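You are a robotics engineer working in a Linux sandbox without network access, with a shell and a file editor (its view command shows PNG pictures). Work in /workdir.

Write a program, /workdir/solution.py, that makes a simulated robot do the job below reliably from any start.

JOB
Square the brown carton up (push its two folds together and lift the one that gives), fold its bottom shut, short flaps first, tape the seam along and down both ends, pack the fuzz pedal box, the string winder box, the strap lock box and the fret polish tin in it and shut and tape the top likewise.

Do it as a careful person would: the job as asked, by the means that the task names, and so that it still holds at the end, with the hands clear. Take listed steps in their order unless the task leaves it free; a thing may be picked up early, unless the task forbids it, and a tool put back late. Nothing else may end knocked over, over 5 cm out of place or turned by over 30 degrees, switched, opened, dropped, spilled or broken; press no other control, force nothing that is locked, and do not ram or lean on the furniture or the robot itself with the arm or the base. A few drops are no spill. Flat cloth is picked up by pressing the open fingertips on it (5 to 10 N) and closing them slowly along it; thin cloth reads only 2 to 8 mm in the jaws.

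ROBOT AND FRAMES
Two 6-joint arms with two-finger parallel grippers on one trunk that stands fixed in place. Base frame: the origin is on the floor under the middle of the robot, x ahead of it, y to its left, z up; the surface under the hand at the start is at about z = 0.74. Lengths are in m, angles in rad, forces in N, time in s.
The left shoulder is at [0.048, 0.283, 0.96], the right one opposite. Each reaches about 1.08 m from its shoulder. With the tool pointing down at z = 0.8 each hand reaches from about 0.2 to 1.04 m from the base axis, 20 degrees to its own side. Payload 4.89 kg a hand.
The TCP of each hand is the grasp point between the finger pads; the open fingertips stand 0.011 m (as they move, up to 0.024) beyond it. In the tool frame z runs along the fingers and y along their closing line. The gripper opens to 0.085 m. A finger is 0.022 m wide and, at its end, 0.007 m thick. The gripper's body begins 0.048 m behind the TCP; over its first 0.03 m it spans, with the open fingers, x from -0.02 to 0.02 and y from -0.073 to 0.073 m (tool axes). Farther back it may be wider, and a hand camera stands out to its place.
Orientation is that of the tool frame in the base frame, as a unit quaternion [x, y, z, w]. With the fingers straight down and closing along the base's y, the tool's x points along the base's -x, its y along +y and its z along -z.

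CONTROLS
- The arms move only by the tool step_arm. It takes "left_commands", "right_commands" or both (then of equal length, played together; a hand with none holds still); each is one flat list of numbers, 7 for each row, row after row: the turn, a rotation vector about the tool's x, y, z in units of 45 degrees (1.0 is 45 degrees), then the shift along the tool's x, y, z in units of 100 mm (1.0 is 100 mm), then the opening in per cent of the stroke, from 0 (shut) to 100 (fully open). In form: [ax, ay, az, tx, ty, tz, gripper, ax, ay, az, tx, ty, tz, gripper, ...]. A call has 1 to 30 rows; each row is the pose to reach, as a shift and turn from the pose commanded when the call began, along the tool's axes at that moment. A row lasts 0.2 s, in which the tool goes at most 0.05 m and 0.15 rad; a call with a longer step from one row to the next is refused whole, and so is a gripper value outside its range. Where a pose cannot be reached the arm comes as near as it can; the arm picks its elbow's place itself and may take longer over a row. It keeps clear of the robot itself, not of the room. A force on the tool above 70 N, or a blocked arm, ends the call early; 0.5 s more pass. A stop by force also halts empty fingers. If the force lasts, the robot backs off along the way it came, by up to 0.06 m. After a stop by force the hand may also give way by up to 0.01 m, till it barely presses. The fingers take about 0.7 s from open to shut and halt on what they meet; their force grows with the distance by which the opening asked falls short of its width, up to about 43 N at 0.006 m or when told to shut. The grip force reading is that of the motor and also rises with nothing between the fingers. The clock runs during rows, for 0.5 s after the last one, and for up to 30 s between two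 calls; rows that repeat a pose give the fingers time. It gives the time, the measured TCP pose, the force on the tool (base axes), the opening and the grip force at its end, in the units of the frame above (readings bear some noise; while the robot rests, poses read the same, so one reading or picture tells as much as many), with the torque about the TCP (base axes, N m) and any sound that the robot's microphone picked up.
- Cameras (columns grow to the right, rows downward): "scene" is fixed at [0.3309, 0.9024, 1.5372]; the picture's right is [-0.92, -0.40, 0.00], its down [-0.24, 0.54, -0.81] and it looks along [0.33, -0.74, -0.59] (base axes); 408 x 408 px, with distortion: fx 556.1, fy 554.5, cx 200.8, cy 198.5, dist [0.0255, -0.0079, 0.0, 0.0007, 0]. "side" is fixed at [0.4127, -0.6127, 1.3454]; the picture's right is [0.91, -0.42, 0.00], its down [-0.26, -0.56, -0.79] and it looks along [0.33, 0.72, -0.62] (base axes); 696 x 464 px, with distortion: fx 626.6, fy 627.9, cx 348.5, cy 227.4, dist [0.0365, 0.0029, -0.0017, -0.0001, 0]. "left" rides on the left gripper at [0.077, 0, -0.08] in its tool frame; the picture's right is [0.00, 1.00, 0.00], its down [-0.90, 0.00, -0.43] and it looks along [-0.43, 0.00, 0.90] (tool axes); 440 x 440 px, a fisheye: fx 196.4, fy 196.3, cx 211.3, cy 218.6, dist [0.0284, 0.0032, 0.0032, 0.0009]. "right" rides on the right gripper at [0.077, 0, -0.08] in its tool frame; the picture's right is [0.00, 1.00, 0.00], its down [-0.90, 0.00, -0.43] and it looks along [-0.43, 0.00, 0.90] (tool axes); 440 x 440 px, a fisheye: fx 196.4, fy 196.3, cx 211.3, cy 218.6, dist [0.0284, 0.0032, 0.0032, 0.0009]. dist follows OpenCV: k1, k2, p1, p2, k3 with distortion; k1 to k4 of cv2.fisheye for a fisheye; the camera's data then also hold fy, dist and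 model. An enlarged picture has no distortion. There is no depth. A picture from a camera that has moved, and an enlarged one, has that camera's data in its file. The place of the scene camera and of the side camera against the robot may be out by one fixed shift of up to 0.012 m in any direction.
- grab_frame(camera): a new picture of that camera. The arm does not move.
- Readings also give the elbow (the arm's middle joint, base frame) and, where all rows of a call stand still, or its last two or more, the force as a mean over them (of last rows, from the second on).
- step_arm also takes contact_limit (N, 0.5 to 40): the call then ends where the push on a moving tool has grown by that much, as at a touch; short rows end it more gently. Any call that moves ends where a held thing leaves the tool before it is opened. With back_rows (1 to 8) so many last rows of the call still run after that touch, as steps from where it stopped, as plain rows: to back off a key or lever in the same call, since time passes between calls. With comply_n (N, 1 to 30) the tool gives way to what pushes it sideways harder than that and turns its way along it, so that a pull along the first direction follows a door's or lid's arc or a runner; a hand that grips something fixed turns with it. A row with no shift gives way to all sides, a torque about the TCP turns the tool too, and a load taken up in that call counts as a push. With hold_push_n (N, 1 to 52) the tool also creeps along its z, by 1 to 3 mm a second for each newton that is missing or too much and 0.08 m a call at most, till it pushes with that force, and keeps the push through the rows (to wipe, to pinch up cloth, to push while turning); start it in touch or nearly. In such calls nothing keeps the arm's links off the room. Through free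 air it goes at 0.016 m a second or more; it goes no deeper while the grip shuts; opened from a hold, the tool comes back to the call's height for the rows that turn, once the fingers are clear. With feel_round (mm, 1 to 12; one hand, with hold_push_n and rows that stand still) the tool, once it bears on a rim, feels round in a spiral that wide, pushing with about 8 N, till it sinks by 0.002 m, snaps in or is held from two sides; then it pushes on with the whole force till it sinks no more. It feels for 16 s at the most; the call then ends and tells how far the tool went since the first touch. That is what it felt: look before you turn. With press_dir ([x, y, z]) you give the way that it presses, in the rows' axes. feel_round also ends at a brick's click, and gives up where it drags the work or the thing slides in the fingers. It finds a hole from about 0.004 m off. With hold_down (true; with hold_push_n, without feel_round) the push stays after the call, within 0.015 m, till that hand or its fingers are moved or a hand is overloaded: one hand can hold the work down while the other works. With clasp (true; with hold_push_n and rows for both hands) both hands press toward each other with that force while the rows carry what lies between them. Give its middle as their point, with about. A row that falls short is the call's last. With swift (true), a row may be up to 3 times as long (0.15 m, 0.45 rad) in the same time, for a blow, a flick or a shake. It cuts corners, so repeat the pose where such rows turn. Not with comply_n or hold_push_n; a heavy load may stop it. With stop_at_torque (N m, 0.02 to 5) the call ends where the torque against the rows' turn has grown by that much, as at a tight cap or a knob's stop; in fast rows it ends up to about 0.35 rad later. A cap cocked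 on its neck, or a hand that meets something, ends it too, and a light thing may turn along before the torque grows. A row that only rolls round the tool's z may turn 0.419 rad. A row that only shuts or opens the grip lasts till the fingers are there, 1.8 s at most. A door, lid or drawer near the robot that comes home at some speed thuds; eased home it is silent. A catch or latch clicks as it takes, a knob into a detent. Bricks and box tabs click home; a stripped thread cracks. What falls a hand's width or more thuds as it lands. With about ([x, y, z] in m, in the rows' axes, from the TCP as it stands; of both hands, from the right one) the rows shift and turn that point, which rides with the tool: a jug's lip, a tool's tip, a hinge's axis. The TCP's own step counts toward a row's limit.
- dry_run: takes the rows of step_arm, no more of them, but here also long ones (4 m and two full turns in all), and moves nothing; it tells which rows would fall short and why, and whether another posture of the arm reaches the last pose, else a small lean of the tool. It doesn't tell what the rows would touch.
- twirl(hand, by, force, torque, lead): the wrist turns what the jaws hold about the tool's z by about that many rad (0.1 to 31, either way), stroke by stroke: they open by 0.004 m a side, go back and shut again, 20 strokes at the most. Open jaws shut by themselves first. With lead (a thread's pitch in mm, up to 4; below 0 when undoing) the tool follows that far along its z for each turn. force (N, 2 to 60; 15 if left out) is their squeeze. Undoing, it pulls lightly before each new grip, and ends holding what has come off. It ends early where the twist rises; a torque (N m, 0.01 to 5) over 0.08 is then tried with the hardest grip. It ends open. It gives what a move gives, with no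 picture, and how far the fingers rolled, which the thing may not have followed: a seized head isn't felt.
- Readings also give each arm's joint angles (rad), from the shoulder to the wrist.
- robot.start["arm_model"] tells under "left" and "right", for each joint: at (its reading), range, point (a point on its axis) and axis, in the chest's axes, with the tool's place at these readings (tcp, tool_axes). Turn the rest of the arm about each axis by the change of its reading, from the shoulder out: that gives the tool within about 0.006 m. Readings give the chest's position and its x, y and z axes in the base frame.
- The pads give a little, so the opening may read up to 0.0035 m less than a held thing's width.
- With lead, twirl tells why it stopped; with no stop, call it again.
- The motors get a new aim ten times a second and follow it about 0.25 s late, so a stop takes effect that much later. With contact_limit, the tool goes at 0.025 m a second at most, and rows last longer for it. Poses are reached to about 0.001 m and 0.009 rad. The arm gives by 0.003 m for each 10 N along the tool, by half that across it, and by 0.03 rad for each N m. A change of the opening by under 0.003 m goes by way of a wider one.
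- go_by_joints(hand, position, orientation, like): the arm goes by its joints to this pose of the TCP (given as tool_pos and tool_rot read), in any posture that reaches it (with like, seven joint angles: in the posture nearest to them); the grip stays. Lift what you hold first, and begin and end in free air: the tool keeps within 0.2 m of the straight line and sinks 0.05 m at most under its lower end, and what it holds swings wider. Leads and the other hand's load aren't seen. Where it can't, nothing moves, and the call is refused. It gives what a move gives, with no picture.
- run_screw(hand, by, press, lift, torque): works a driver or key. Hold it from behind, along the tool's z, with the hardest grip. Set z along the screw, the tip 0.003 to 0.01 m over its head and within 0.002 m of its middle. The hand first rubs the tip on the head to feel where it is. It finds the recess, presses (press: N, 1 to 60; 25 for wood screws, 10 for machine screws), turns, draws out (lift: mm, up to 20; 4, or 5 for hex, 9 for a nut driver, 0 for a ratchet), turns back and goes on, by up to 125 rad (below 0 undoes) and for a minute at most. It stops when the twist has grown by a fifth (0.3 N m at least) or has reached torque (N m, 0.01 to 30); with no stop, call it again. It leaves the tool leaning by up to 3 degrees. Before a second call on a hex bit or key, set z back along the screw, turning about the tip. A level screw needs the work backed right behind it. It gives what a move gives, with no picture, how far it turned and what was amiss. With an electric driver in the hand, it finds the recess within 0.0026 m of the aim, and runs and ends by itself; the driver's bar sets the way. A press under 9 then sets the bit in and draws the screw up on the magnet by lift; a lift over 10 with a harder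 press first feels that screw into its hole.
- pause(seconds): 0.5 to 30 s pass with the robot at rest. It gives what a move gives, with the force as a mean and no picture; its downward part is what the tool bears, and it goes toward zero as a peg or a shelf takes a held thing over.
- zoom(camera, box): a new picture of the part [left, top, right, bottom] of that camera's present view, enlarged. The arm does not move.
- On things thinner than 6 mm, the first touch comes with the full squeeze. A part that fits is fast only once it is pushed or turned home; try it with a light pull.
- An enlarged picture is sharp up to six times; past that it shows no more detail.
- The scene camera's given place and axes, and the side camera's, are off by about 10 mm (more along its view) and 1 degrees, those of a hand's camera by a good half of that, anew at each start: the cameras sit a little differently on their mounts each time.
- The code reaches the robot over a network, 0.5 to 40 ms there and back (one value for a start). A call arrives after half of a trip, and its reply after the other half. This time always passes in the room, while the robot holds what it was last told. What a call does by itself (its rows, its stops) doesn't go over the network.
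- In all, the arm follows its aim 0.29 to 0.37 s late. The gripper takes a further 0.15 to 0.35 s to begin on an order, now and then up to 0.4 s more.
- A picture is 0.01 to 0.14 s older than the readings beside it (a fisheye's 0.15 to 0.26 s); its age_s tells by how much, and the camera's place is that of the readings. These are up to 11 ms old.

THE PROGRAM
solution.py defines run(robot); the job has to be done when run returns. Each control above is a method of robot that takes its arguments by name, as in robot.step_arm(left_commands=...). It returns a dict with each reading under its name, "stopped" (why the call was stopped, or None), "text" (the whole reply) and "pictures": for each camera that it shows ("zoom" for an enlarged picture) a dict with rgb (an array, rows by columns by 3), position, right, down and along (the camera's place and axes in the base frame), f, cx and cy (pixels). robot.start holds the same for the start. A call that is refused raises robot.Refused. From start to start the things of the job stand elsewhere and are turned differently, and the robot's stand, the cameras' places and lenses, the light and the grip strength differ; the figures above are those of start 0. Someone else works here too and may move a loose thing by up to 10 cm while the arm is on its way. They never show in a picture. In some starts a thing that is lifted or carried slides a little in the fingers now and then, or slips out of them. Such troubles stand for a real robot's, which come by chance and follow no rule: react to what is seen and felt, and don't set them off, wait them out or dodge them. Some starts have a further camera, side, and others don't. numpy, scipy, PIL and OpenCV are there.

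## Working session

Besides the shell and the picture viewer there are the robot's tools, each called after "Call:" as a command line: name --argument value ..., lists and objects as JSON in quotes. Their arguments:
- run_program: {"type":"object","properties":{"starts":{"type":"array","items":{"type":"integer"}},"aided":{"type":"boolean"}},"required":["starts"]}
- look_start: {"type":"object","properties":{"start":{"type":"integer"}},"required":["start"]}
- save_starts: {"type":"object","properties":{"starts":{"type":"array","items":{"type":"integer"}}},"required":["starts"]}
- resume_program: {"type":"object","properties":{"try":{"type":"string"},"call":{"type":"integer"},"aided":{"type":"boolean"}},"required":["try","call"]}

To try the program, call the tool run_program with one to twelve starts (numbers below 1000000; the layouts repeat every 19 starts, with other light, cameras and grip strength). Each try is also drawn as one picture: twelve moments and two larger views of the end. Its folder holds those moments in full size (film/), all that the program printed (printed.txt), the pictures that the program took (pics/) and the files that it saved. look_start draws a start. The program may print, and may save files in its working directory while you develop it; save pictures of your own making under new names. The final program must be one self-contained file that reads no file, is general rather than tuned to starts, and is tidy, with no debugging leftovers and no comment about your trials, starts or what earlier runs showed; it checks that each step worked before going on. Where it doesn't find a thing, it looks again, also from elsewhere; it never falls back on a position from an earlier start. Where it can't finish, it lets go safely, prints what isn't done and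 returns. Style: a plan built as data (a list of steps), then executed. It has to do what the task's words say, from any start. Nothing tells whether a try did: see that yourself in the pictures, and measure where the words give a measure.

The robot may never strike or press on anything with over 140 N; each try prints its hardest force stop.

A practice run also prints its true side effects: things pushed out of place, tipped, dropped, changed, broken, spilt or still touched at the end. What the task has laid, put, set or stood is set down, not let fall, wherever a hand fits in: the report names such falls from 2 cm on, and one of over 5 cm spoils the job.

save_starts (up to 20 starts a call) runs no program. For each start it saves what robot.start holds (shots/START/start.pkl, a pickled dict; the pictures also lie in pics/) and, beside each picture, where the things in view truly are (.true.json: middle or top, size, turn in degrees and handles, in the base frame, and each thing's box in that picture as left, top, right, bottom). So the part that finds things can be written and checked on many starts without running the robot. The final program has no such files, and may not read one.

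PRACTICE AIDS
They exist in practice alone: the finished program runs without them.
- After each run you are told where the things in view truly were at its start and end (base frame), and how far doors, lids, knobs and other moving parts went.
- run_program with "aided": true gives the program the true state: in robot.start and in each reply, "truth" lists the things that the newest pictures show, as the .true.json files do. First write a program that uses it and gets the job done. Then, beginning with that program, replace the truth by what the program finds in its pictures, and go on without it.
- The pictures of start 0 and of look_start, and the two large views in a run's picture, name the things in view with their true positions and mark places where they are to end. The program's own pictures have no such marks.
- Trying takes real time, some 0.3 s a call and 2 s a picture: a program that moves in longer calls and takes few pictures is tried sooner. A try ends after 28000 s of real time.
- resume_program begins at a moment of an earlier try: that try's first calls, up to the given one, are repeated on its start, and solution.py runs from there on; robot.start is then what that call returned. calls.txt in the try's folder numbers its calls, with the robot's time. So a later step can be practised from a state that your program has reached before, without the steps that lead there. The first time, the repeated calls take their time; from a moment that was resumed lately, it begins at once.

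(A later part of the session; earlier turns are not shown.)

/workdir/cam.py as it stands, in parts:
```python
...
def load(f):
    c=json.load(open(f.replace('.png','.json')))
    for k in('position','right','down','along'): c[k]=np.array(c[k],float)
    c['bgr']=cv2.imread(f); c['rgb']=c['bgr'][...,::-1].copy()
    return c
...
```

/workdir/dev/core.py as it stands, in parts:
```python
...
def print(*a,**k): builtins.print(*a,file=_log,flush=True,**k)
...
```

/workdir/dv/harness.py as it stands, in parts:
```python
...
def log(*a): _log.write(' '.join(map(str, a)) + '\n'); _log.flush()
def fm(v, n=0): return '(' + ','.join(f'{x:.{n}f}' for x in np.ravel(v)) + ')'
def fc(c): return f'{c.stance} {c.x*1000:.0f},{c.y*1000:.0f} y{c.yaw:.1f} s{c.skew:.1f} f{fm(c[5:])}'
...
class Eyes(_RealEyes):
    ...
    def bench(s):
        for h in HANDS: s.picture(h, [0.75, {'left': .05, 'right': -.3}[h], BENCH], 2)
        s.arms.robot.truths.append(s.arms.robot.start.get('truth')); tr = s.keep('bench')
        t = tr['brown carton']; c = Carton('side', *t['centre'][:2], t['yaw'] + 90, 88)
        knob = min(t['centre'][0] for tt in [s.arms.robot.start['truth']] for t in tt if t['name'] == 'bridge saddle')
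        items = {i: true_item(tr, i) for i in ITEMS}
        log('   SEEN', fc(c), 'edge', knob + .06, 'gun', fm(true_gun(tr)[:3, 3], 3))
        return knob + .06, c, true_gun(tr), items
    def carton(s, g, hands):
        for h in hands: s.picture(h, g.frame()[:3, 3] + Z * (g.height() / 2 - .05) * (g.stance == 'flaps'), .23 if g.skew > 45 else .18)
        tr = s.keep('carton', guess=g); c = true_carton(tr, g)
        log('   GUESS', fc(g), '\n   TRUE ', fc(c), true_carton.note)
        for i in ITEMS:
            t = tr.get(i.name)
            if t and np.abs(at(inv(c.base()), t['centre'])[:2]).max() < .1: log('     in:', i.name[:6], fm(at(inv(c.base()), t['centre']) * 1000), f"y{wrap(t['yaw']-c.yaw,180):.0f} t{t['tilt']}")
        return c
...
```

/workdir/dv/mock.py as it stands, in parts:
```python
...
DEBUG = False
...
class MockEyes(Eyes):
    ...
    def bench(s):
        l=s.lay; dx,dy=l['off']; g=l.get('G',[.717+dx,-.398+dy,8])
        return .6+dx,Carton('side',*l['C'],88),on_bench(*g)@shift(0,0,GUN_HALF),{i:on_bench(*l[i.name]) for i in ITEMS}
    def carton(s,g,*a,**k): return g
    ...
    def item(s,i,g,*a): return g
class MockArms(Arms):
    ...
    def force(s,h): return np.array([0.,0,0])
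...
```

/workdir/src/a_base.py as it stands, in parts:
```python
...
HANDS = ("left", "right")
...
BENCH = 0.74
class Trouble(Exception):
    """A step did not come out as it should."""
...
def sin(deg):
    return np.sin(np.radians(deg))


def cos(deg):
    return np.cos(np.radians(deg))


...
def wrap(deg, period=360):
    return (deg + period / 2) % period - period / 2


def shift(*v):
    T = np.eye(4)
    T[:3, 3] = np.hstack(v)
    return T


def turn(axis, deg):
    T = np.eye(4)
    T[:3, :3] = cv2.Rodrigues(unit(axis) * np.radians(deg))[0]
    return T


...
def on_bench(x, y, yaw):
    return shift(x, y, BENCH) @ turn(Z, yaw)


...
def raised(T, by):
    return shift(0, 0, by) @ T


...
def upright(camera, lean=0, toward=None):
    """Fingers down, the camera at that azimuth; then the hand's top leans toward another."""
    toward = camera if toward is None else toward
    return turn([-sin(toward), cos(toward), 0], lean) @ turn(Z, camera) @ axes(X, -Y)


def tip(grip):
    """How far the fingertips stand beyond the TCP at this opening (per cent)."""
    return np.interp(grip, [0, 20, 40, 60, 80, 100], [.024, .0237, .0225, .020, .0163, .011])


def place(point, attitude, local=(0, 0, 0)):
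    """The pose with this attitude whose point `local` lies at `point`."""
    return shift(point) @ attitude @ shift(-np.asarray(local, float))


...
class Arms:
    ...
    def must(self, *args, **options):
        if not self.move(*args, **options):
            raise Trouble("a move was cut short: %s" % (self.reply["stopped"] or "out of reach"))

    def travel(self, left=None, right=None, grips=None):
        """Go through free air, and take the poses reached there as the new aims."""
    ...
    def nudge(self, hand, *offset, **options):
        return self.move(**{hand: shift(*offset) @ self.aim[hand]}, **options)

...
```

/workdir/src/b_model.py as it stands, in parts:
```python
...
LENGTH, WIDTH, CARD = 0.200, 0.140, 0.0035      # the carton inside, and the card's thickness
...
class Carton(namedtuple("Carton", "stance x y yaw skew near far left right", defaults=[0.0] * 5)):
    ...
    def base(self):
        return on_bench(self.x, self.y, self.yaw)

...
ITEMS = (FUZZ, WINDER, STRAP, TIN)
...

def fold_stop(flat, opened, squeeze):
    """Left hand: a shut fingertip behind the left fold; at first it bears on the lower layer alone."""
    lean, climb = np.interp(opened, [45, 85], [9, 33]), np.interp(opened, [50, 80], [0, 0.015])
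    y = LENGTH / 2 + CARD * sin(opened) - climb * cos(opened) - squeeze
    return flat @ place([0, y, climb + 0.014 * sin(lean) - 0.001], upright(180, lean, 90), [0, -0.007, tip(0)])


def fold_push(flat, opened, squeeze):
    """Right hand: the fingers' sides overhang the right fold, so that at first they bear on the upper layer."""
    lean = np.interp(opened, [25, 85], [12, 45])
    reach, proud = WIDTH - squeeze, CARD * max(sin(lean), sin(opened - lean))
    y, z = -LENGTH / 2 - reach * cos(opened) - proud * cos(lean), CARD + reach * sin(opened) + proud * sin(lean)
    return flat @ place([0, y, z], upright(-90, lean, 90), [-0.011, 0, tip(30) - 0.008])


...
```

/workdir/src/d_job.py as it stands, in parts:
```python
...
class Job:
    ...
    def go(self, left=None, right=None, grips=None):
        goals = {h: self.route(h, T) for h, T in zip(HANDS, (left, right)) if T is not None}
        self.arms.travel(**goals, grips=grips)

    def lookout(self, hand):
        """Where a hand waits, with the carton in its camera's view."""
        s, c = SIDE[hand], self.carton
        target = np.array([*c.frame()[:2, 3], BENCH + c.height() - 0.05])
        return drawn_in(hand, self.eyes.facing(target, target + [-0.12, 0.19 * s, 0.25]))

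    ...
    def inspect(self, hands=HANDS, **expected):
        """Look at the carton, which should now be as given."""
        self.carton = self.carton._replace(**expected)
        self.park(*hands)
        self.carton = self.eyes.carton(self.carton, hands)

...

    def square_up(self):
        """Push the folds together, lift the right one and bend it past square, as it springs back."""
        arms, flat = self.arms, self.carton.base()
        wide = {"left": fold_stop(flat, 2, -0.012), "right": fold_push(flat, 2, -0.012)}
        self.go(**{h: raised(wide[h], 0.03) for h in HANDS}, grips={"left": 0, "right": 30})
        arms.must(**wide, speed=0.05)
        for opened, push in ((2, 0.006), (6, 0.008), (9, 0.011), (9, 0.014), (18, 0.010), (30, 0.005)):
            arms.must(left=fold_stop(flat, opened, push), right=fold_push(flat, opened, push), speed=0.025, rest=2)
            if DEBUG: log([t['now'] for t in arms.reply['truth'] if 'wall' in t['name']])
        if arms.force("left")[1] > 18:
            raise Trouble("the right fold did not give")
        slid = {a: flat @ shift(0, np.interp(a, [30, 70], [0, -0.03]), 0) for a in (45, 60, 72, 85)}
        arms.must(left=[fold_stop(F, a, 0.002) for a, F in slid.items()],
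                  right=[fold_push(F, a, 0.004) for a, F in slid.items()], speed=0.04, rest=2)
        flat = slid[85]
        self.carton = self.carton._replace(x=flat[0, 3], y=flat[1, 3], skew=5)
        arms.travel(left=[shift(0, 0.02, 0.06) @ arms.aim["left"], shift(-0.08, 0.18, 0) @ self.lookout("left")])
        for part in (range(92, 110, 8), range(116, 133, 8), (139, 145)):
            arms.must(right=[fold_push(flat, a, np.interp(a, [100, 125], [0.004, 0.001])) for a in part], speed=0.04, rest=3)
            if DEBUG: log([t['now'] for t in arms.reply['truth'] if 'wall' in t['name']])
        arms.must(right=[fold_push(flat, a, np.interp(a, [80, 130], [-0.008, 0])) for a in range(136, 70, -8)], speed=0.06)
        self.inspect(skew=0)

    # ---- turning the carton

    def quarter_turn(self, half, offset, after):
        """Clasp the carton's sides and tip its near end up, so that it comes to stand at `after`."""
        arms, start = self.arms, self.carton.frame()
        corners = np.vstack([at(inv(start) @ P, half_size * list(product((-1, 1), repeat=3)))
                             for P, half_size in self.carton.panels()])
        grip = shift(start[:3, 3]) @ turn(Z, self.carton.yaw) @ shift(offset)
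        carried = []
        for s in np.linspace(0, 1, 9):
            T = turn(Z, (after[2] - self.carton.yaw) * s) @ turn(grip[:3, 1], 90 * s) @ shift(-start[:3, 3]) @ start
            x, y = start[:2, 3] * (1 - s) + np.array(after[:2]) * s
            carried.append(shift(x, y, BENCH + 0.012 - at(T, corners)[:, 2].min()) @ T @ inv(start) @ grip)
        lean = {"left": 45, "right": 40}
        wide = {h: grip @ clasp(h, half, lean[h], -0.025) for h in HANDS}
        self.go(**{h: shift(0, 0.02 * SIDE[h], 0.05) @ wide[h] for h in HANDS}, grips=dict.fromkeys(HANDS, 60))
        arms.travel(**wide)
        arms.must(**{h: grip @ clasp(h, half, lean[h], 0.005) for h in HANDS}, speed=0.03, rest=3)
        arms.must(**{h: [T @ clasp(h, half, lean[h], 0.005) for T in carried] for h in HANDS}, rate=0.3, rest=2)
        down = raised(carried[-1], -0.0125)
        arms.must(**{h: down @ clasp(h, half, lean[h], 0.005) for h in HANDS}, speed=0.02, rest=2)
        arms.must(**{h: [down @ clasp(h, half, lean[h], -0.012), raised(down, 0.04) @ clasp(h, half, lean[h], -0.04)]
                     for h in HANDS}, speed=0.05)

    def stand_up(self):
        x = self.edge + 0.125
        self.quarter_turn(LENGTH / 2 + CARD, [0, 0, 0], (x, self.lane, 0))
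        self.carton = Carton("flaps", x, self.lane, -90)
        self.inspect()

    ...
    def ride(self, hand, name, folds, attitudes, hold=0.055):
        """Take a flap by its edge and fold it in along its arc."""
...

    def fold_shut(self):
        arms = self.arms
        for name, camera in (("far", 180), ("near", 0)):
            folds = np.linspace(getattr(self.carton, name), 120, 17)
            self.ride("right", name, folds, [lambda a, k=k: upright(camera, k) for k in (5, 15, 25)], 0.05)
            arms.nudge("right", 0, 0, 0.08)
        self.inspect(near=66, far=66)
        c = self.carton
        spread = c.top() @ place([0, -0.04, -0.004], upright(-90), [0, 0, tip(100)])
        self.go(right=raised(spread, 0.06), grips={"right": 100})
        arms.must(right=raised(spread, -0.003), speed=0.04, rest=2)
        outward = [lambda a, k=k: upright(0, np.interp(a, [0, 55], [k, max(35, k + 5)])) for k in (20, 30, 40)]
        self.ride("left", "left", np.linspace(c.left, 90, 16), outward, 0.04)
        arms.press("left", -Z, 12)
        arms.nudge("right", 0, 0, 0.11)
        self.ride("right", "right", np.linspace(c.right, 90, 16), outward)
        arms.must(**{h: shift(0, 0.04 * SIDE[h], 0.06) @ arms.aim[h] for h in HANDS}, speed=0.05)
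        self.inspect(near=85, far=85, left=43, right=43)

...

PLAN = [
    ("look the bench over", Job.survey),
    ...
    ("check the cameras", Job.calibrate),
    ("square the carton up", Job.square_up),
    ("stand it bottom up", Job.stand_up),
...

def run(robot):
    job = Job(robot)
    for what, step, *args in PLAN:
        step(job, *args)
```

```bash
cd /workdir && cat dv/mock.py && python3 - <<'E'
import re
s=open('src/b_model.py').read()
a=s.index('def fold_stop'); b=s.index('def fold_push')
s=s[:a]+'''def fold_stop(flat, lean, squeeze):
    """Left hand: the fingertips' edge behind the left fold, their heels just off the bench."""
    return flat @ place([0, LENGTH / 2 - squeeze, 0.022 * sin(lean)], upright(90, lean), [-0.011, 0, tip(40)])


def fold_lift(flat, opened, squeeze, height=0.0):
    """Right hand: the fingertips' edge in the right fold, which takes it up along its arc."""
    y, z = -LENGTH / 2 - WIDTH * cos(opened) + squeeze, 0.004 + height + WIDTH * sin(opened)
    return flat @ place([0, y, z], upright(-90, 12), [-0.011, 0, tip(30)])


'''+s[b:]
s=s.replace('''"""Right hand: the fingers' sides overhang the right fold, so that at first they bear on the upper layer."""
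    lean = np.interp(opened, [25, 85], [12, 45])''','''"""Right hand: the fingers' sides on the raised fold, leaning over it so as to keep the carton down."""
    lean = np.interp(opened, [30, 85], [0, 42])''')
open('src/b_model.py','w').write(s)
s=open('src/d_job.py').read()
a=s.index('    def square_up'); b=s.index('    # ---- turning the carton')
s=s[:a]+'''    def part_layers(self):
        """Push the two folds together and lift the right one, which is the one that gives."""
        arms, flat = self.arms, self.carton.base()
        wide = {"left": fold_stop(flat, 8, -0.008), "right": fold_lift(flat, 2, -0.01)}
        self.go(**{h: raised(wide[h], 0.02) for h in HANDS}, grips={"left": 40, "right": 30})
        arms.must(**wide, speed=0.04, rest=2)
        for opened, push in ((2, 0.005), (9.5, 0.005), (9.5, 0.008), (18, 0.006), (30, 0.003), (45, 0.002)):
            arms.must(left=fold_stop(flat, 8, push), right=fold_lift(flat, opened, push), speed=0.025, rest=2)
            if DEBUG: log([t['now'] for t in arms.reply['truth'] if 'wall' in t['name']])
            if opened == 30 and arms.force("left")[1] > 16:
                raise Trouble("the right fold did not give")
        arms.must(right=[fold_lift(flat, a, push) for a, push in ((35, -0.002), (25, -0.004), (15, -0.008), (15, -0.015))],
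                  speed=0.04)
        arms.must(left=fold_stop(flat, 8, -0.008), speed=0.04)
        self.inspect(skew=74)

    def square_up(self):
        """Bend the carton past square, as it springs back."""
        arms, flat, rest = self.arms, self.carton.base(), 90 - self.carton.skew
        wide = {"left": fold_stop(flat, 24, -0.01), "right": fold_push(flat, rest, -0.012)}
        self.go(**{h: raised(wide[h], 0.02) for h in HANDS}, grips={"left": 40, "right": 30})
        arms.must(**wide, speed=0.04)
        arms.must(left=fold_stop(flat, 24, 0.003), right=fold_push(flat, rest, 0.003), speed=0.03, rest=2)
        if DEBUG: log([t['now'] for t in arms.reply['truth'] if 'wall' in t['name']])
        for part in ((24, 32), (40, 48), (56, 64), (72, 80), (88,)):
            slid = {a: flat @ shift(0, np.interp(a, [35, 75], [0, -0.03]), 0) for a in part}
            arms.must(left=[fold_stop(F, 24, np.interp(a, [25, 70], [0.003, -0.002])) for a, F in slid.items()],
                      right=[fold_push(F, a, 0.004) for a, F in slid.items()], speed=0.04, rest=2)
            if DEBUG: log([t['now'] for t in arms.reply['truth'] if 'wall' in t['name']])
        flat = slid[88]
        self.carton = self.carton._replace(x=flat[0, 3], y=flat[1, 3], skew=2)
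        arms.travel(left=[shift(0, 0.03, 0.06) @ arms.aim["left"], shift(-0.08, 0.18, 0) @ self.lookout("left")])
        for part in (range(92, 110, 8), range(116, 133, 8), (139, 145)):
            arms.must(right=[fold_push(flat, a, np.interp(a, [100, 125], [0.004, 0.001])) for a in part], speed=0.04, rest=3)
            if DEBUG: log([t['now'] for t in arms.reply['truth'] if 'wall' in t['name']])
        arms.must(right=[fold_push(flat, a, np.interp(a, [80, 130], [-0.008, 0])) for a in range(136, 70, -8)], speed=0.06)
        self.inspect(skew=0)

'''+s[b:]
s=s.replace('''    ("square the carton up", Job.square_up),''','''    ("push the folds together and lift the one that gives", Job.part_layers),
    ("square the carton up", Job.square_up),''')
open('src/d_job.py','w').write(s)
s=open('dv/harness.py').read()
a=s.index("        knob = min("); b=s.index("    def carton(s, g, hands)")
s=s[:a]+'''        lay = min(LAYS, key=lambda l: abs(l['C'][0] + l['off'][0] - c.x) + abs(l['C'][1] + l['off'][1] - c.y) + abs(wrap(l['C'][2] - c.yaw)) * .002)
        dx, dy = lay['off']; items = {i: on_bench(lay[i.name][0] + dx, lay[i.name][1] + dy, lay[i.name][2]) for i in ITEMS}
        gun = shift(lay['G'][0] + dx, lay['G'][1] + dy, .769) @ turn(Z, lay['G'][2])
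        log('   SEEN', fc(c), 'layout', LAYS.index(lay), 'gun', fm(gun[:3, 3], 3))
        return .6 + dx, c, gun, items
'''+s[b:]
open('dv/harness.py','w').write(s)
s=open('mk').read()
s=s.replace('''STATE='{state}'\\n"''','''STATE='{state}'\\nLAYS={open('layouts.json').read()}\\n"''')
open('mk','w').write(s)
E
python3 -c "
import json
for l in json.load(open('/workdir/layouts.json'))[:4]: print(l['off'],l['C'],l['G'])"; ./mk 4 32 3
```

```text
"""Runs the job on a robot that only follows its rows; reports reach and clearances."""
import sys, json, pickle
sys.path.insert(0,'/workdir')
import geo
for f in ('a_base','b_model','c_eyes','d_job'): exec(compile(open(f'/workdir/src/{f}.py').read(),f,'exec'))
DEBUG = False
np.set_printoptions(precision=3,suppress=True)
LAY=json.load(open('/workdir/layouts.json'))
class Fake:
    class Refused(Exception): pass
    def __init__(s,n):
        s.start=pickle.load(open(f'/workdir/shots/{n}/start.pkl','rb')); s.o=dict(s.start); s.rows=[]; s.calls=0; s.time=0
        s.T={}; s.g=dict(left=100,right=100)
        for h in HANDS:
            T=shift(s.o[h+'_tool_pos']); T[:3,:3]=Rotation.from_quat(s.o[h+'_tool_rot']).as_matrix(); s.T[h]=T
    def step_arm(s,**kw):
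        s.calls+=1; T0=dict(s.T); R={h:np.reshape(kw[h+'_commands'],(-1,7)) for h in HANDS if h+'_commands' in kw}
        n=len(next(iter(R.values()))); s.time+=.2*n+.5; stop=None
        if 'contact_limit' in kw and s.job.mock_touch: n=max(1,int(n*.6)); stop='touch'
        for i in range(n):
            for h,r in R.items():
                D=shift(r[i,3:6]/10); D[:3,:3]=cv2.Rodrigues(r[i,:3]*np.pi/4)[0]; T=T0[h]@D
                d,a=apart(s.T[h],T); assert d<=.0501 and a<=.1501,(d,a); s.T[h]=T; s.g[h]=r[i,6]
            s.rows.append((dict(s.T),dict(s.g),s.job.carton,s.job.in_hand,dict(s.job.items),list(R),sys._getframe(1)and line()))
        o=dict(s.o,stopped=stop,text='')
        for h in HANDS:
            o[h+'_tool_pos']=s.T[h][:3,3]; o[h+'_tool_rot']=Rotation.from_matrix(s.T[h][:3,:3]).as_quat(); o[h+'_ft_force']=[0,0,0]; o[h+'_finger_gap']=s.g[h]*.00085
        s.o=o; return o
def line():
    f=sys._getframe(); out=[]
    while f:
        if f.f_code.co_filename=='d_job' and f.f_code.co_name not in('go','park'): out.append(f.f_lineno)
        f=f.f_back
    return out[0]
class MockEyes(Eyes):
    def picture(s,*a): return None
    def bench(s):
        l=s.lay; dx,dy=l['off']; g=l.get('G',[.717+dx,-.398+dy,8])
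        return .6+dx,Carton('side',*l['C'],88),on_bench(*g)@shift(0,0,GUN_HALF),{i:on_bench(*l[i.name]) for i in ITEMS}
    def carton(s,g,*a,**k): return g
    def calibrate(s,g,*a): return g
    def gun(s,g,*a): return g
    def item(s,i,g,*a): return g
class MockArms(Arms):
    def press(s,h,w,n,*a,**k): return n
    def touch(s,*a,**k):
        s.robot.job.mock_touch=True; r=Arms.touch(s,*a,**k); s.robot.job.mock_touch=False; return r
    def force(s,h): return np.array([0.,0,0])
Eyes0=Eyes; Eyes=MockEyes
def one(n,deep,only):
    r=Fake(n); job=Job(r); job.arms.__class__=MockArms; job.eyes.lay=LAY[n]; r.job=job; job.mock_touch=False
    if 'patch' in globals(): patch(job)
    room=geo.room(*LAY[n]['off']); out=[]
    for k,(what,step,*args) in enumerate(PLAN):
        r.rows=[]; step(job,*args); bad={}
        if only and k not in only: continue
        def note(key,v,txt=''):
            if key not in bad or v<bad[key][0]: bad[key]=(v,txt)
        prev={}
        for i,(T,g,c,held,items,moving,ln) in enumerate(r.rows):
            for h in moving:
                q,reach=joints(h,T[h]); m=np.minimum(q-JOINT_RANGE[:,0],JOINT_RANGE[:,1]-q)
                if reach<.006: note((ln,h[0],'reach'),reach)
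                if m.min()<.06: note((ln,h[0],f'j{m.argmin()+1}'),m.min()/10)
                if h in prev and np.abs(q-prev[h]).max()>.6: note((ln,h[0],'JUMP'),0)
                prev[h]=q
            if deep and (i%3==0 or i==len(r.rows)-1) and c is not None:
                B={h:geo.body(h,T[h],g[h]) for h in HANDS}
                if held is not None: B['right'].update(geo.gunbody(T['right']@inv(held)))
                obs=dict(room); obs.update({i.name[:6]:(P@shift(0,0,i.size[2]/2),np.array(i.size)/2) for i,P in items.items() if i not in args})
                if held is None: obs.update(roll=(job.gun@shift(ROLL),np.array([.055,.055,.029])),handle=(job.gun,np.array([.07,.011,.016])))
                for h in moving:
                    for d,a,b in geo.clear(B[h],obs,.008):
                        if not(b=='bench' and a in('pad','roll','roller','plate')) and not(b=='handle' and a=='pad'): note((ln,h[0],a+'/'+b),d)
                    if step in(Job.pack,Job.slide_to,Job.set_for_taping,Job.set_for_packing) or 1:
                        for d,a,b in geo.clear({k:v for k,v in B[h].items() if k not in('pad','roller','plate')},dict(enumerate(c.panels())),.002):
                            if step==Job.pack or 'C' in deep: note((ln,h[0],f'{a}/C{b}'),d)
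                if np.linalg.norm(T['left'][:3,3]-T['right'][:3,3])<.45:
                    for d,a,b in geo.between(B['left'],B['right'],.02)[:1]: note((ln,'l',a+'/r.'+b),d)
        if bad: print(f'{n:2d} {k:2d} {what[:18]:18s}',' '.join(f'{a}{b}:{c}{v*1000:+.0f}' for (a,b,c),(v,_) in bad.items())[:230])
    return r
if __name__=='__main__':
    ls=range(19) if sys.argv[1]=='all' else eval('['+sys.argv[1]+']')
    for n in ls: r=one(n,sys.argv[2] if len(sys.argv)>2 and sys.argv[2]!='-' else '',eval('['+sys.argv[3]+']') if len(sys.argv)>3 else None)
    print('calls',r.calls,'time',r.time)
[0, 0] [0.763, -0.03, 0.0] [0.717, -0.398, 5.0]
resume 032_start0 call 35Traceback (most recent call last):
  File "<string>", line 3, in <module>
    for l in json.load(open('/workdir/layouts.json'))[:4]: print(l['off'],l['C'],l['G'])
                                                                                 ~^^^^^
KeyError: 'G'
```

```bash
cd /workdir && python3 - <<'E'
import json
L=json.load(open('/workdir/layouts.json'))
print([(i,l['off'],l['C'],l.get('G')) for i,l in enumerate(L)])
s=open('dv/harness.py').read()
s=s.replace("abs(l['C'][0] + l['off'][0] - c.x) + abs(l['C'][1] + l['off'][1] - c.y)","abs(l['C'][0] - c.x) + abs(l['C'][1] - c.y)")
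s=s.replace("on_bench(lay[i.name][0] + dx, lay[i.name][1] + dy, lay[i.name][2])","on_bench(*lay[i.name])")
s=s.replace("gun = shift(lay['G'][0] + dx, lay['G'][1] + dy, .769) @ turn(Z, lay['G'][2])","gun = raised(on_bench(*lay.get('G', [.717 + dx, -.398 + dy, 8])), .029)")
open('dv/harness.py','w').write(s)
E
./mk 4 32 3; python3 dv/mock.py 0,13,15,17 d 3,4
```

```text
[(0, [0, 0], [0.763, -0.03, 0.0], [0.717, -0.398, 5.0]), (1, [0.1, -0.05], [0.863, -0.08, 0.0], None), (2, [0, -0.15], [0.7568287614141285, -0.15807799157635538, 5.0], None), (3, [0, -0.05], [0.763, -0.08, 0.0], None), (4, [-0.05, -0.05], [0.6796633076824199, -0.08411351469801495, 14.0], None), (5, [0, -0.05], [0.763, -0.08, 0.0], None), (6, [0.05, -0.1], [0.8130000000000001, -0.13, 0.0], None), (7, [-0.05, 0], [0.6984666621830081, -0.03464685702961343, -15.0], None), (8, [0, -0.15], [0.7634459753267812, -0.2090395509268104, -9.0], None), (9, [0, -0.1], [0.763, -0.13, 0.0], None), (10, [-0.05, -0.15], [0.7130000000000001, -0.18, 0.0], None), (11, [0, -0.1], [0.763, -0.13, 0.0], None), (12, [0, -0.2], [0.7179725872158593, -0.23042952264838748, 2.0], None), (13, [0.1, -0.1], [0.8094459753267812, -0.15696044907318962, 9.0], None), (14, [0.1, -0.05], [0.8478466529153357, -0.12112279744547393, -13.0], None), (15, [-0.05, -0.15], [0.7130000000000001, -0.18, 0.0], None), (16, [0, -0.1], [0.7414459753267811, -0.12803955092681038, -9.0], None), (17, [0.05, -0.2], [0.7390166420330212, -0.22464397391320085, 12.0], None), (18, [0.05, 0], [0.8117534852915723, -0.0477037808470444, -6.0], None)]
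resume 032_start0 call 35
calls 272 time 807.0000000000006
```

Call:
resume_program --try "032_start0" --call 35 --aided true

```text
start 0: the program ran to its end; ended at 162 s after 30 calls; force stops 0; side effects: none; picture: runs/036_start0/film.png
truly, at the start (base frame, m): brown carton middle [0.763, -0.03, 0.742], turned -90.0 degrees; fuzz pedal box middle [0.68, 0.146, 0.761], turned -159.0 degrees; brown carton inside top [0.718, -0.03, 0.813], turned -90.0 degrees; string winder box middle [0.904, 0.191, 0.755], turned -164.0 degrees; strap lock box middle [0.656, 0.241, 0.753], turned -92.0 degrees; fret polish tin middle [0.8, 0.198, 0.755], turned -60.0 degrees; bridge saddle middle [0.54, 0.355, 0.749], turned -90.0 degrees; brown carton back bottom flap middle [0.677, -0.17, 0.751], turned to 0.0 degrees (shut 90.0, open 0.0); bass knob middle [0.596, 0.355, 0.749], turned -90.0 degrees; brown carton right bottom flap middle [0.681, -0.2, 0.744], turned to -0.0 degrees (shut 90.0, open 0.0); brown carton back wall middle [0.763, -0.17, 0.751], turned to 178.0 degrees (shut 90.0, open 0.0); brown carton right wall middle [0.763, -0.2, 0.744], turned to 2.0 degrees (shut 90.0, open 0.0); bridge saddle middle [0.54, 0.41, 0.749], turned -90.0 degrees; bridge thumb nut middle [0.596, 0.41, 0.75], turned -90.0 degrees; bass knob middle [0.652, 0.41, 0.749], turned -90.0 degrees; red tape gun middle [0.809, -0.373, 0.769], turned 5.0 degrees
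truly, at the end (base frame, m): brown carton middle [0.681, -0.065, 0.742], turned -89.0 degrees; fuzz pedal box middle [0.68, 0.146, 0.761], turned -159.0 degrees; brown carton inside top [0.636, -0.066, 0.813], turned -89.0 degrees; string winder box middle [0.904, 0.191, 0.755], turned -164.0 degrees; strap lock box middle [0.656, 0.241, 0.753], turned -92.0 degrees; fret polish tin middle [0.8, 0.198, 0.755], turned -60.0 degrees; brown carton back wall middle [0.681, -0.077, 0.885], turned to 95.1 degrees (shut 90.0, open 0.0); brown carton back bottom flap middle [0.595, -0.079, 0.885], turned to 0.0 degrees (shut 90.0, open 0.0); brown carton left wall middle [0.679, 0.031, 0.814], turned to 84.9 degrees (shut 90.0, open 0.0); brown carton left bottom flap middle [0.597, 0.029, 0.814], turned to 0.0 degrees (shut 90.0, open 0.0); brown carton back top flap middle [0.767, -0.076, 0.885], turned to 0.0 degrees (shut 90.0, open 0.0); brown carton right wall middle [0.682, -0.173, 0.813], turned to 84.9 degrees (shut 90.0, open 0.0); brown carton right bottom flap middle [0.6, -0.174, 0.813], turned to -0.0 degrees (shut 90.0, open 0.0); brown carton left top flap middle [0.762, 0.032, 0.814], turned to 0.0 degrees (shut 90.0, open 0.0); brown carton right top flap middle [0.765, -0.172, 0.813], turned to -0.0 degrees (shut 90.0, open 0.0); brown carton front bottom flap middle [0.595, -0.066, 0.742], turned to 0.2 degrees (shut 90.0, open 0.0)
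truly, parts that move: brown carton back bottom flap turns from 90 (shut) to 0 (open) degrees: 0 at the start, 0 to 0 on the way, 0 at the end; brown carton right bottom flap turns from 90 (shut) to 0 (open) degrees: -0 at the start, -0 to -0 on the way, -0 at the end; brown carton back wall turns from 90 (shut) to 0 (open) degrees: 178 at the start, 45 to 178 on the way, 95.1 at the end; brown carton right wall turns from 90 (shut) to 0 (open) degrees: 2 at the start, 2 to 135.1 on the way, 84.9 at the end; brown carton left wall turns from 90 (shut) to 0 (open) degrees: 2 at the start, 2 to 135.1 on the way, 84.9 at the end; brown carton left bottom flap turns from 90 (shut) to 0 (open) degrees: 0 at the start, 0 to 0 on the way, 0 at the end; brown carton front bottom flap turns from 90 (shut) to 0 (open) degrees: 0.1 at the start, 0.1 to 0.2 on the way, 0.2 at the end; brown carton left top flap turns from 90 (shut) to 0 (open) degrees: 0 at the start, 0 to 0 on the way, 0 at the end
```

```bash
cd /workdir && ./lg 4
```

```text
runs/036_start0 65 162.4 s zoom
== 3 push the folds together and lift the one that gives (0 s)
[36] part_l:87 l(679,57,783) F(0.2,0.0,-0.2) g34 r(681,-327,790) F(-0.4,0.1,-0.1) g26
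[37] part_l:88 l(677,60,764) F(-0.1,0.1,0.9) g34 r(684,-328,769) F(0.1,0.1,0.2) g26
[38] part_l:90 l(676,51,765) F(-1.0,10.9,1.4) g34 r(684,-318,770) F(0.4,-10.8,0.3) g26
[2.2, 2.2, 177.8]
[39] part_l:90 l(676,51,765) F(-0.6,12.0,1.7) g34 r(684,-316,788) F(0.3,-11.0,0.3) g26
[8.0, 8.0, 172.0]
[40] part_l:90 l(677,51,765) F(-0.2,15.9,2.0) g34 r(684,-315,789) F(0.5,-16.9,1.2) g26
[9.9, 9.9, 170.1]
[41] part_l:90 l(677,51,765) F(-2.3,15.4,1.7) g34 r(684,-311,809) F(0.2,-14.3,2.7) g26
[18.3, 18.3, 161.7]
[42] part_l:90 l(676,51,764) F(-0.5,6.6,3.1) g34 r(683,-300,834) F(0.3,-6.3,1.3) g26
[29.8, 29.8, 150.2]
[43] part_l:90 l(676,51,764) F(-2.0,3.4,3.0) g34 r(683,-277,865) F(0.5,-4.2,1.7) g26
[45.9, 45.9, 134.1]
[44] part_l:94 r(685,-330,801) F(1.0,-0.4,0.0) g26
[45] part_l:96 l(676,60,764) F(0.2,-1.0,2.2) g34
[46] inspec:41 l(653,32,940) F(-0.1,0.1,0.0) g34 r(654,-293,939) F(-0.0,-0.1,0.3) g26
   GUESS side 679,-63 y0.8 s74.0 f(-0,0,0,0) 
   TRUE  side 680,-64 y0.7 s73.9 f(-0,0,0,0) rms0.5 tilt0 low{'r': 0.0, 'f': 0.0, 'n': -0.0}
== 4 square the carton up (55 s)
[49] square:103 l(680,66,784) F(0.0,-0.1,-0.3) g34 r(684,-322,820) F(0.2,0.2,-0.0) g26
[50] square:104 l(678,65,766) F(0.2,0.5,-0.5) g34 r(683,-321,803) F(-0.1,-0.5,-0.8) g26
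[51] square:105 l(678,52,767) F(-0.1,0.4,0.3) g34 r(683,-307,798) F(-0.2,-1.3,0.2) g26
[15.6, 15.6, 164.4]
[52] square:109 l(678,54,768) F(-0.5,3.4,3.5) g34 r(683,-292,833) F(-0.1,-4.7,1.5) g26
[30.7, 30.7, 149.3]
[53] square:109 l(677,47,769) F(0.6,7.1,6.4) g34 r(683,-274,866) F(-0.4,-4.5,0.9) g26
[45.7, 45.7, 134.4]
[54] square:109 l(678,38,770) F(-0.8,9.5,7.8) g34 r(682,-250,888) F(0.2,-4.7,3.7) g26
[61.9, 61.8, 118.2]
[55] square:109 l(678,30,770) F(0.1,10.3,7.8) g34 r(682,-218,902) F(0.1,-3.6,6.9) g26
[78.2, 78.2, 101.8]
[56] square:109 l(678,30,769) F(0.6,9.6,6.2) g34 r(682,-198,905) F(0.2,-3.0,9.7) g26
[86.8, 86.8, 93.2]
[57] square:114 l(572,247,1043) F(-0.5,0.4,0.2) g34
[58] square:116 r(681,-152,896) F(0.4,-1.0,1.9) g26
[106.9, 73.1, 106.9]
[59] square:116 r(680,-100,869) F(0.4,-0.4,0.9) g26
[129.4, 50.6, 129.4]
[60] square:116 r(680,-81,859) F(-1.1,-12.5,33.4) g26
[135.1, 45.0, 135.1]
[61] square:118 r(682,-241,905) F(-0.7,0.5,-0.2) g26
[62] inspec:41 l(656,66,1040) F(0.1,-0.2,0.0) g34 r(655,-255,1042) F(0.0,-0.1,0.1) g26
[63] inspec:41 l(656,66,1040) F(-0.1,-0.1,-0.2) g34 r(655,-255,1042) F(0.1,0.1,-0.4) g26
   GUESS side 680,-94 y0.7 s0.0 f(-0,0,0,0) 
   TRUE  side 681,-65 y0.8 s5.0 f(-0,0,0,0) rms0.5 tilt0 low{'r': 0.0, 'f': 0.0, 'n': -0.0}
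== end (124 s)
```

```bash
cd /workdir && python3 - <<'E'
s=open('src/d_job.py').read()
a=s.index('        for part in (range(92, 110, 8)'); b=s.index('    # ---- turning the carton')
s=s[:a]+'''        self.overbend(92)
        self.overbend(92)

    def overbend(self, start):
        arms, flat = self.arms, self.carton.base()
        if arms.aim["right"][2, 3] > BENCH + 0.2:
            start = 90 - self.carton.skew
            self.go(right=raised(fold_push(flat, start, -0.01), 0.02), grips={"right": 30})
        arms.must(right=[fold_push(flat, a, np.interp(a, [100, 125], [0.005, 0.001])) for a in np.linspace(start, 136, 8)], speed=0.04, rest=3)
        for _ in range(3):
            arms.must(right=arms.aim["right"], rest=8)
            if DEBUG: log([t['now'] for t in arms.reply['truth'] if 'wall' in t['name']])
        arms.must(right=[fold_push(flat, a, np.interp(a, [80, 130], [-0.008, 0])) for a in range(130, 70, -8)], speed=0.06)
        self.inspect(["right"], skew=0)

'''+s[b:]
open('src/d_job.py','w').write(s)
E
./mk 7 36 4
```

```text
resume 036_start0 call 48
```

Call:
resume_program --try "036_start0" --call 48 --aided true

```text
start 0: the program ran to its end; ended at 279 s after 54 calls; force stops 0; side effects: none; picture: runs/037_start0/film.png
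truly, at the start (base frame, m): brown carton middle [0.763, -0.03, 0.742], turned -90.0 degrees; fuzz pedal box middle [0.68, 0.146, 0.761], turned -159.0 degrees; brown carton inside top [0.718, -0.03, 0.813], turned -90.0 degrees; string winder box middle [0.904, 0.191, 0.755], turned -164.0 degrees; strap lock box middle [0.656, 0.241, 0.753], turned -92.0 degrees; fret polish tin middle [0.8, 0.198, 0.755], turned -60.0 degrees; bridge saddle middle [0.54, 0.355, 0.749], turned -90.0 degrees; brown carton back bottom flap middle [0.677, -0.17, 0.751], turned to 0.0 degrees (shut 90.0, open 0.0); bass knob middle [0.596, 0.355, 0.749], turned -90.0 degrees; brown carton right bottom flap middle [0.681, -0.2, 0.744], turned to -0.0 degrees (shut 90.0, open 0.0); brown carton back wall middle [0.763, -0.17, 0.751], turned to 178.0 degrees (shut 90.0, open 0.0); brown carton right wall middle [0.763, -0.2, 0.744], turned to 2.0 degrees (shut 90.0, open 0.0); bridge saddle middle [0.54, 0.41, 0.749], turned -90.0 degrees; bridge thumb nut middle [0.596, 0.41, 0.75], turned -90.0 degrees; bass knob middle [0.652, 0.41, 0.749], turned -90.0 degrees; red tape gun middle [0.809, -0.373, 0.769], turned 5.0 degrees
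truly, at the end (base frame, m): brown carton middle [0.726, -0.132, 0.861], turned -19.0 degrees; fuzz pedal box middle [0.681, 0.116, 0.761], turned -159.0 degrees; brown carton inside top [0.749, -0.064, 0.906], turned -19.0 degrees; string winder box middle [0.904, 0.191, 0.755], turned -164.0 degrees; strap lock box middle [0.656, 0.241, 0.753], turned -92.0 degrees; fret polish tin middle [0.8, 0.198, 0.755], turned -60.0 degrees; brown carton left bottom flap middle [0.656, -0.032, 0.944], turned to 0.0 degrees (shut 90.0, open 0.0); brown carton left wall middle [0.656, -0.032, 0.861], turned to 87.3 degrees (shut 90.0, open 0.0); brown carton front bottom flap middle [0.726, -0.132, 0.948], turned to -0.1 degrees (shut 90.0, open 0.0); brown carton back bottom flap middle [0.778, 0.003, 0.948], turned to -1.4 degrees (shut 90.0, open 0.0); brown carton back wall middle [0.778, 0.002, 0.861], turned to 92.7 degrees (shut 90.0, open 0.0); brown carton right bottom flap middle [0.82, -0.086, 0.926], turned to 60.3 degrees (shut 90.0, open 0.0); brown carton left top flap middle [0.656, -0.032, 0.779], turned to 0.0 degrees (shut 90.0, open 0.0); brown carton front top flap middle [0.727, -0.131, 0.775], turned to 0.7 degrees (shut 90.0, open 0.0); brown carton right wall middle [0.849, -0.097, 0.861], turned to 87.3 degrees (shut 90.0, open 0.0); brown carton back top flap middle [0.778, 0.002, 0.775], turned to 1.1 degrees (shut 90.0, open 0.0)
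truly, parts that move: brown carton back bottom flap turns from 90 (shut) to 0 (open) degrees: 0 at the start, -1.4 to 0 on the way, -1.4 at the end; brown carton right bottom flap turns from 90 (shut) to 0 (open) degrees: -0 at the start, -0 to 113.3 on the way, 60.3 at the end; brown carton back wall turns from 90 (shut) to 0 (open) degrees: 178 at the start, 47.7 to 178 on the way, 92.7 at the end; brown carton right wall turns from 90 (shut) to 0 (open) degrees: 2 at the start, 2 to 132.3 on the way, 87.3 at the end; brown carton left wall turns from 90 (shut) to 0 (open) degrees: 2 at the start, 2 to 132.3 on the way, 87.3 at the end; brown carton left bottom flap turns from 90 (shut) to 0 (open) degrees: 0 at the start, 0 to 0 on the way, 0 at the end; brown carton front bottom flap turns from 90 (shut) to 0 (open) degrees: 0.1 at the start, -0.1 to 0.1 on the way, -0.1 at the end; brown carton left top flap turns from 90 (shut) to 0 (open) degrees: 0 at the start, 0 to 0 on the way, 0 at the end
```

```bash
cd /workdir && ./lg 8
```

```text
runs/037_start0 102 279.1 s step_arm
== 4 square the carton up (0 s)
[49] square:103 l(679,65,783) F(0.2,0.0,-0.2) g34 r(684,-322,820) F(-0.0,-0.6,-0.0) g26
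[50] square:104 l(678,66,767) F(0.2,0.2,-0.4) g34 r(682,-321,802) F(0.7,-0.3,0.3) g26
[51] square:105 l(678,53,767) F(-0.1,0.1,0.1) g34 r(683,-307,797) F(-0.0,-0.3,0.2) g26
[15.2, 15.2, 164.8]
[52] square:109 l(678,54,768) F(-0.2,2.7,1.4) g34 r(682,-292,832) F(-0.1,-3.4,0.5) g26
[29.8, 29.8, 150.3]
[53] square:109 l(677,48,770) F(0.6,7.0,6.5) g34 r(682,-274,865) F(-0.2,-4.3,0.7) g26
[43.9, 43.9, 136.2]
[54] square:109 l(679,38,770) F(-0.4,9.3,7.5) g34 r(682,-250,888) F(-0.1,-5.2,3.3) g26
[60.6, 60.6, 119.4]
[55] square:109 l(678,31,771) F(0.9,9.3,7.8) g34 r(682,-219,903) F(-0.3,-4.0,6.3) g26
[77.3, 77.3, 102.8]
[56] square:109 l(678,32,770) F(0.9,11.0,6.9) g34 r(681,-198,906) F(-0.0,-3.6,11.8) g26
[85.5, 85.4, 94.6]
[57] square:114 l(572,247,1044) F(-0.4,0.3,-0.0) g34
[58] overbe:123 r(678,-94,862) F(0.4,-0.6,1.2) g26
[59] overbe:125 r(678,-94,862) F(0.1,-0.3,1.1) g26
[132.2, 47.8, 132.2]
[60] overbe:125 r(678,-94,862) F(0.1,-0.5,1.1) g26
[132.2, 47.8, 132.2]
[61] overbe:125 r(678,-94,862) F(0.0,-0.6,0.7) g26
[132.2, 47.8, 132.2]
[62] overbe:127 r(680,-237,907) F(-0.2,-1.0,-1.0) g26
[63] inspec:41 r(654,-257,1042) F(0.1,0.2,-0.2) g26
[64] inspec:41 r(654,-257,1042) F(0.0,-0.2,-0.2) g26
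   GUESS side 680,-94 y0.7 s0.0 f(-0,0,0,0) 
   TRUE  side 680,-74 y0.7 s2.5 f(-0,0,0,0) rms0.6 tilt0 low{'r': 0.0, 'n': -0.0}
[66] overbe:122 r(681,-180,932) F(-0.4,1.4,-0.3) g26
[67] overbe:122 r(681,-180,932) F(0.2,-0.2,0.1) g26
[68] overbe:123 r(681,-77,863) F(-0.3,-0.5,0.9) g26
[69] overbe:125 r(681,-77,863) F(-0.2,-0.3,0.7) g26
[131.6, 48.4, 131.6]
[70] overbe:125 r(681,-77,863) F(0.1,-0.4,0.4) g26
[131.6, 48.4, 131.6]
[71] overbe:125 r(681,-77,863) F(-0.0,-0.3,0.6) g26
[131.6, 48.4, 131.6]
[72] overbe:127 r(683,-218,907) F(-0.5,0.4,-0.6) g26
[73] inspec:41 r(656,-236,1041) F(-0.1,0.0,0.2) g26
[74] inspec:41 r(656,-236,1041) F(-0.1,0.0,0.1) g26
   GUESS side 680,-74 y0.7 s0.0 f(-0,0,0,0) 
   TRUE  side 680,-57 y0.8 s2.1 f(-0,0,0,0) rms0.5 tilt0 low{'r': 0.0, 'n': -0.0}
== 5 stand it bottom up (119 s)
[76] quarte:145 l(674,107,867) F(0.6,-0.3,-0.2) g51 r(675,-229,868) F(0.1,-1.1,0.5) g51
[77] quarte:145 l(674,107,867) F(-0.2,-0.2,-0.1) g51 r(675,-229,868) F(0.2,-0.1,0.1) g51
[78] quarte:146 l(672,94,824) F(1.6,3.3,22.7) g49 r(675,-209,818) F(0.1,0.3,0.1) g51
[79] quarte:147 l(673,68,823) F(-1.3,23.0,42.6) g48 r(675,-183,818) F(0.4,-10.2,-0.3) g51
[80] quarte:148 l(725,60,882) F(-1.0,13.7,-0.8) g52 r(726,-190,889) F(0.2,-13.5,-0.7) g51
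[81] quarte:148 l(732,60,873) F(-0.2,15.5,-0.7) g52 r(731,-190,880) F(0.2,-15.3,-0.1) g51
[82] quarte:150 l(733,59,862) F(1.4,13.2,7.4) g52 r(731,-191,869) F(0.1,-16.8,3.4) g52
[83] quarte:151 l(730,100,900) F(-0.3,-0.8,-0.7) g51 r(730,-231,908) F(-0.6,0.0,0.3) g51
[84] inspec:41 l(699,100,1124) F(-0.0,-0.0,0.0) g51 r(702,-226,1133) F(0.0,-0.1,0.0) g51
   GUESS flaps 725,-65 y-90.0 s0.0 f(0,0,0,0) 
   TRUE  flaps 725,-66 y-88.9 s1.2 f(0,-0,0,0) rms0.4 tilt90 low{'n': 0.0, 'f': -0.0, 'r': 2.0}
== 6 turn it for taping (171 s)
[87] slide_:176 r(652,-66,1021) F(-0.0,-0.2,-0.2) g38
[88] slide_:177 r(653,-66,970) F(0.3,-0.3,0.1) g38
[89] slide_:178 r(653,-66,970) F(-0.2,0.0,-0.1) g4
[90] slide_:179 r(708,-136,970) F(0.2,-0.1,2.3) g4
[91] slide_:180 r(708,-136,970) F(-0.0,-0.0,0.6) g26
[92] slide_:181 r(708,-134,1020) F(0.1,-0.5,0.0) g26
[93] inspec:41 l(699,94,1136) F(0.1,0.0,0.1) g51 r(702,-229,1134) F(0.1,-0.2,0.2) g26
   GUESS flaps 725,-65 y-13.0 s1.2 f(0,-0,0,0) 
   TRUE  flaps 734,-68 y-13.2 s9.2 f(0,-0,0,-0) rms0.4 tilt90 low{'r': 1.3, 'l': 0.1, 'n': 0.0}
== 7 fold the bottom shut (202 s)
[96] ride:197 r(829,-89,1018) F(0.3,0.3,-0.1) g0
[97] ride:198 r(830,-92,1003) F(-0.1,0.2,0.3) g0
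    >> touch
[98] ride:200 r(777,-69,907) F(-1.2,0.0,3.3) g0
[99] ride:200 r(777,-69,907) F(0.2,0.1,2.4) g0
[100] fold_s:207 r(776,-70,987) F(0.1,-0.2,1.1) g0
[101] ride:197 r(630,-45,1020) F(0.1,-0.0,-0.2) g0
[102] ride:198 r(634,-43,994) F(0.3,-0.5,0.1) g0
Traceback (most recent call last):
  File "solution.py", line 915, in run
    try: step(job, *args)
         ~~~~^^^^^^^^^^^^
  File "solution.py", line 635, in fold_shut
    self.ride("right", name, folds, [lambda a, k=k: upright(camera, k) for k in (5, 15, 25)], 0.05)
    ~~~~~~~~~^^^^^^^^^^^^^^^^^^^^^^^^^^^^^^^^^^^^^^^^^^^^^^^^^^^^^^^^^^^^^^^^^^^^^^^^^^^^^^^^^^^^^^
  File "solution.py", line 628, in ride
    raise Trouble("the fingers missed the %s flap" % name)
<run_path>.Trouble: the fingers missed the near flap
```

```bash
cd /workdir && python3 - <<'E'
s=open('src/d_job.py').read()
a=s.index('        for opened, push in ((2, 0.005)'); b=s.index('    # ---- turning the carton')
s=s[:a]+'''        arc = ((2, 0.005), (9.5, 0.005), (9.5, 0.008), (18, 0.006), (30, 0.003))
        arms.must(left=[fold_stop(flat, 8, push) for _, push in arc], right=[fold_lift(flat, *a) for a in arc],
                  speed=0.015, rest=2)
        if arms.force("left")[1] > 16:
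            raise Trouble("the right fold did not give")
        arc = ((38, 0.003), (45, 0.002), (35, -0.002), (25, -0.004), (15, -0.008), (15, -0.015))
        arms.must(left=[fold_stop(flat, 8, push) for push in (0.002, 0.002, 0, 0, 0, -0.008)],
                  right=[fold_lift(flat, *a) for a in arc], speed=0.035)
        self.inspect(skew=74)

    def raise_walls(self):
        """Push the right fold on till the walls stand, and bend them past square, as they spring back."""
        arms, flat, rest = self.arms, self.carton.base(), 90 - self.carton.skew
        wide = {"left": fold_stop(flat, 24, -0.01), "right": fold_push(flat, rest, -0.012)}
        self.go(**{h: raised(wide[h], 0.02) for h in HANDS}, grips={"left": 40, "right": 30})
        arms.must(**wide, speed=0.04)
        slid = {a: flat @ shift(0, np.interp(a, [35, 75], [0, -0.03]), 0) for a in np.linspace(rest, 88, 10)}
        arms.must(left=[fold_stop(F, 24, np.interp(a, [25, 70], [0.003, -0.002])) for a, F in slid.items()],
                  right=[fold_push(F, a, 0.004) for a, F in slid.items()], speed=0.04, rest=2)
        self.carton = self.carton._replace(x=slid[88][0, 3], y=slid[88][1, 3], skew=2)
        arms.travel(left=[shift(0, 0.03, 0.06) @ arms.aim["left"], shift(-0.08, 0.18, 0) @ self.lookout("left")])
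        self.overbend()

    def overbend(self):
        arms, flat = self.arms, self.carton.base()
        arms.must(right=[fold_push(flat, a, np.interp(a, [110, 135], [0.005, 0.003])) for a in np.linspace(92, 136, 8)],
                  speed=0.04, rest=30)
        if DEBUG: log([t['now'] for t in arms.reply['truth'] if 'wall' in t['name']])
        arms.must(right=[fold_push(flat, a, np.interp(a, [80, 130], [-0.008, 0])) for a in range(130, 70, -8)], speed=0.06)
        self.inspect(y=self.carton.y + 0.015, skew=2)

'''+s[b:]
s=s.replace('Job.square_up','Job.raise_walls')
s=s.replace("lean[h], -0.025) for h in HANDS}","lean[h], -0.018) for h in HANDS}")
s=s.replace("""        x = self.edge + 0.125
        self.quarter_turn(LENGTH / 2 + CARD, [0, 0, 0], (x, self.lane, 0))""","""        x = self.edge + 0.115
        self.quarter_turn(LENGTH / 2 + CARD, [0, 0, 0.02], (x, self.lane, 0))""")
a=s.index('    def fold_shut'); b=s.index('        c = self.carton\n        spread')
s=s[:a]+'''    def fold_short(self, name):
        folds = np.linspace(getattr(self.carton, name), 120, 17)
        self.ride("right", name, folds, [lambda a, k=k: upright(180 * (name == "far"), k) for k in (5, 15, 25)], 0.05)
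        self.arms.nudge("right", 0, 0, 0.08)
        self.inspect(**{name: 62}, skew=0)

    def fold_long(self):
        arms = self.arms
'''+s[b:]
a=s.index('PLAN = ['); b=s.index('def run(')
s=s[:a]+'''def shutting(end):
    return [
        ("turn the carton for taping", Job.set_for_taping),
        ("fold the far short flap of the " + end, Job.fold_short, "far"),
        ("fold the near short flap of the " + end, Job.fold_short, "near"),
        ("fold the long flaps of the " + end, Job.fold_long),
        ("take the tape gun", Job.take_gun),
        ("tape the " + end, Job.tape),
        ("put the tape gun back", Job.put_gun_back),
    ]


PLAN = [
    ("look the bench over", Job.survey),
    ("slide the flat carton into the clear", Job.draw_clear),
    ("check the cameras", Job.calibrate),
    ("push the folds together and lift the one that gives", Job.part_layers),
    ("square the carton up", Job.raise_walls),
    ("stand it bottom up", Job.stand_up),
    *shutting("bottom"),
    ("turn the carton over", Job.turn_over),
    ("slide it toward the things to pack", Job.set_for_packing),
    *(("pack the " + item.name, Job.pack, item) for item in ITEMS),
    *shutting("top"),
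]


'''+s[b:]
open('src/d_job.py','w').write(s)
E
python3 dv/mock.py 0,13,15,17 d 5; ./mk 9 32 3
```

```text
13  5 stand it bottom up 138l:reach+2 140l:reach+3 141l:reach+6
calls 263 time 809.9000000000004
resume 032_start0 call 35
```

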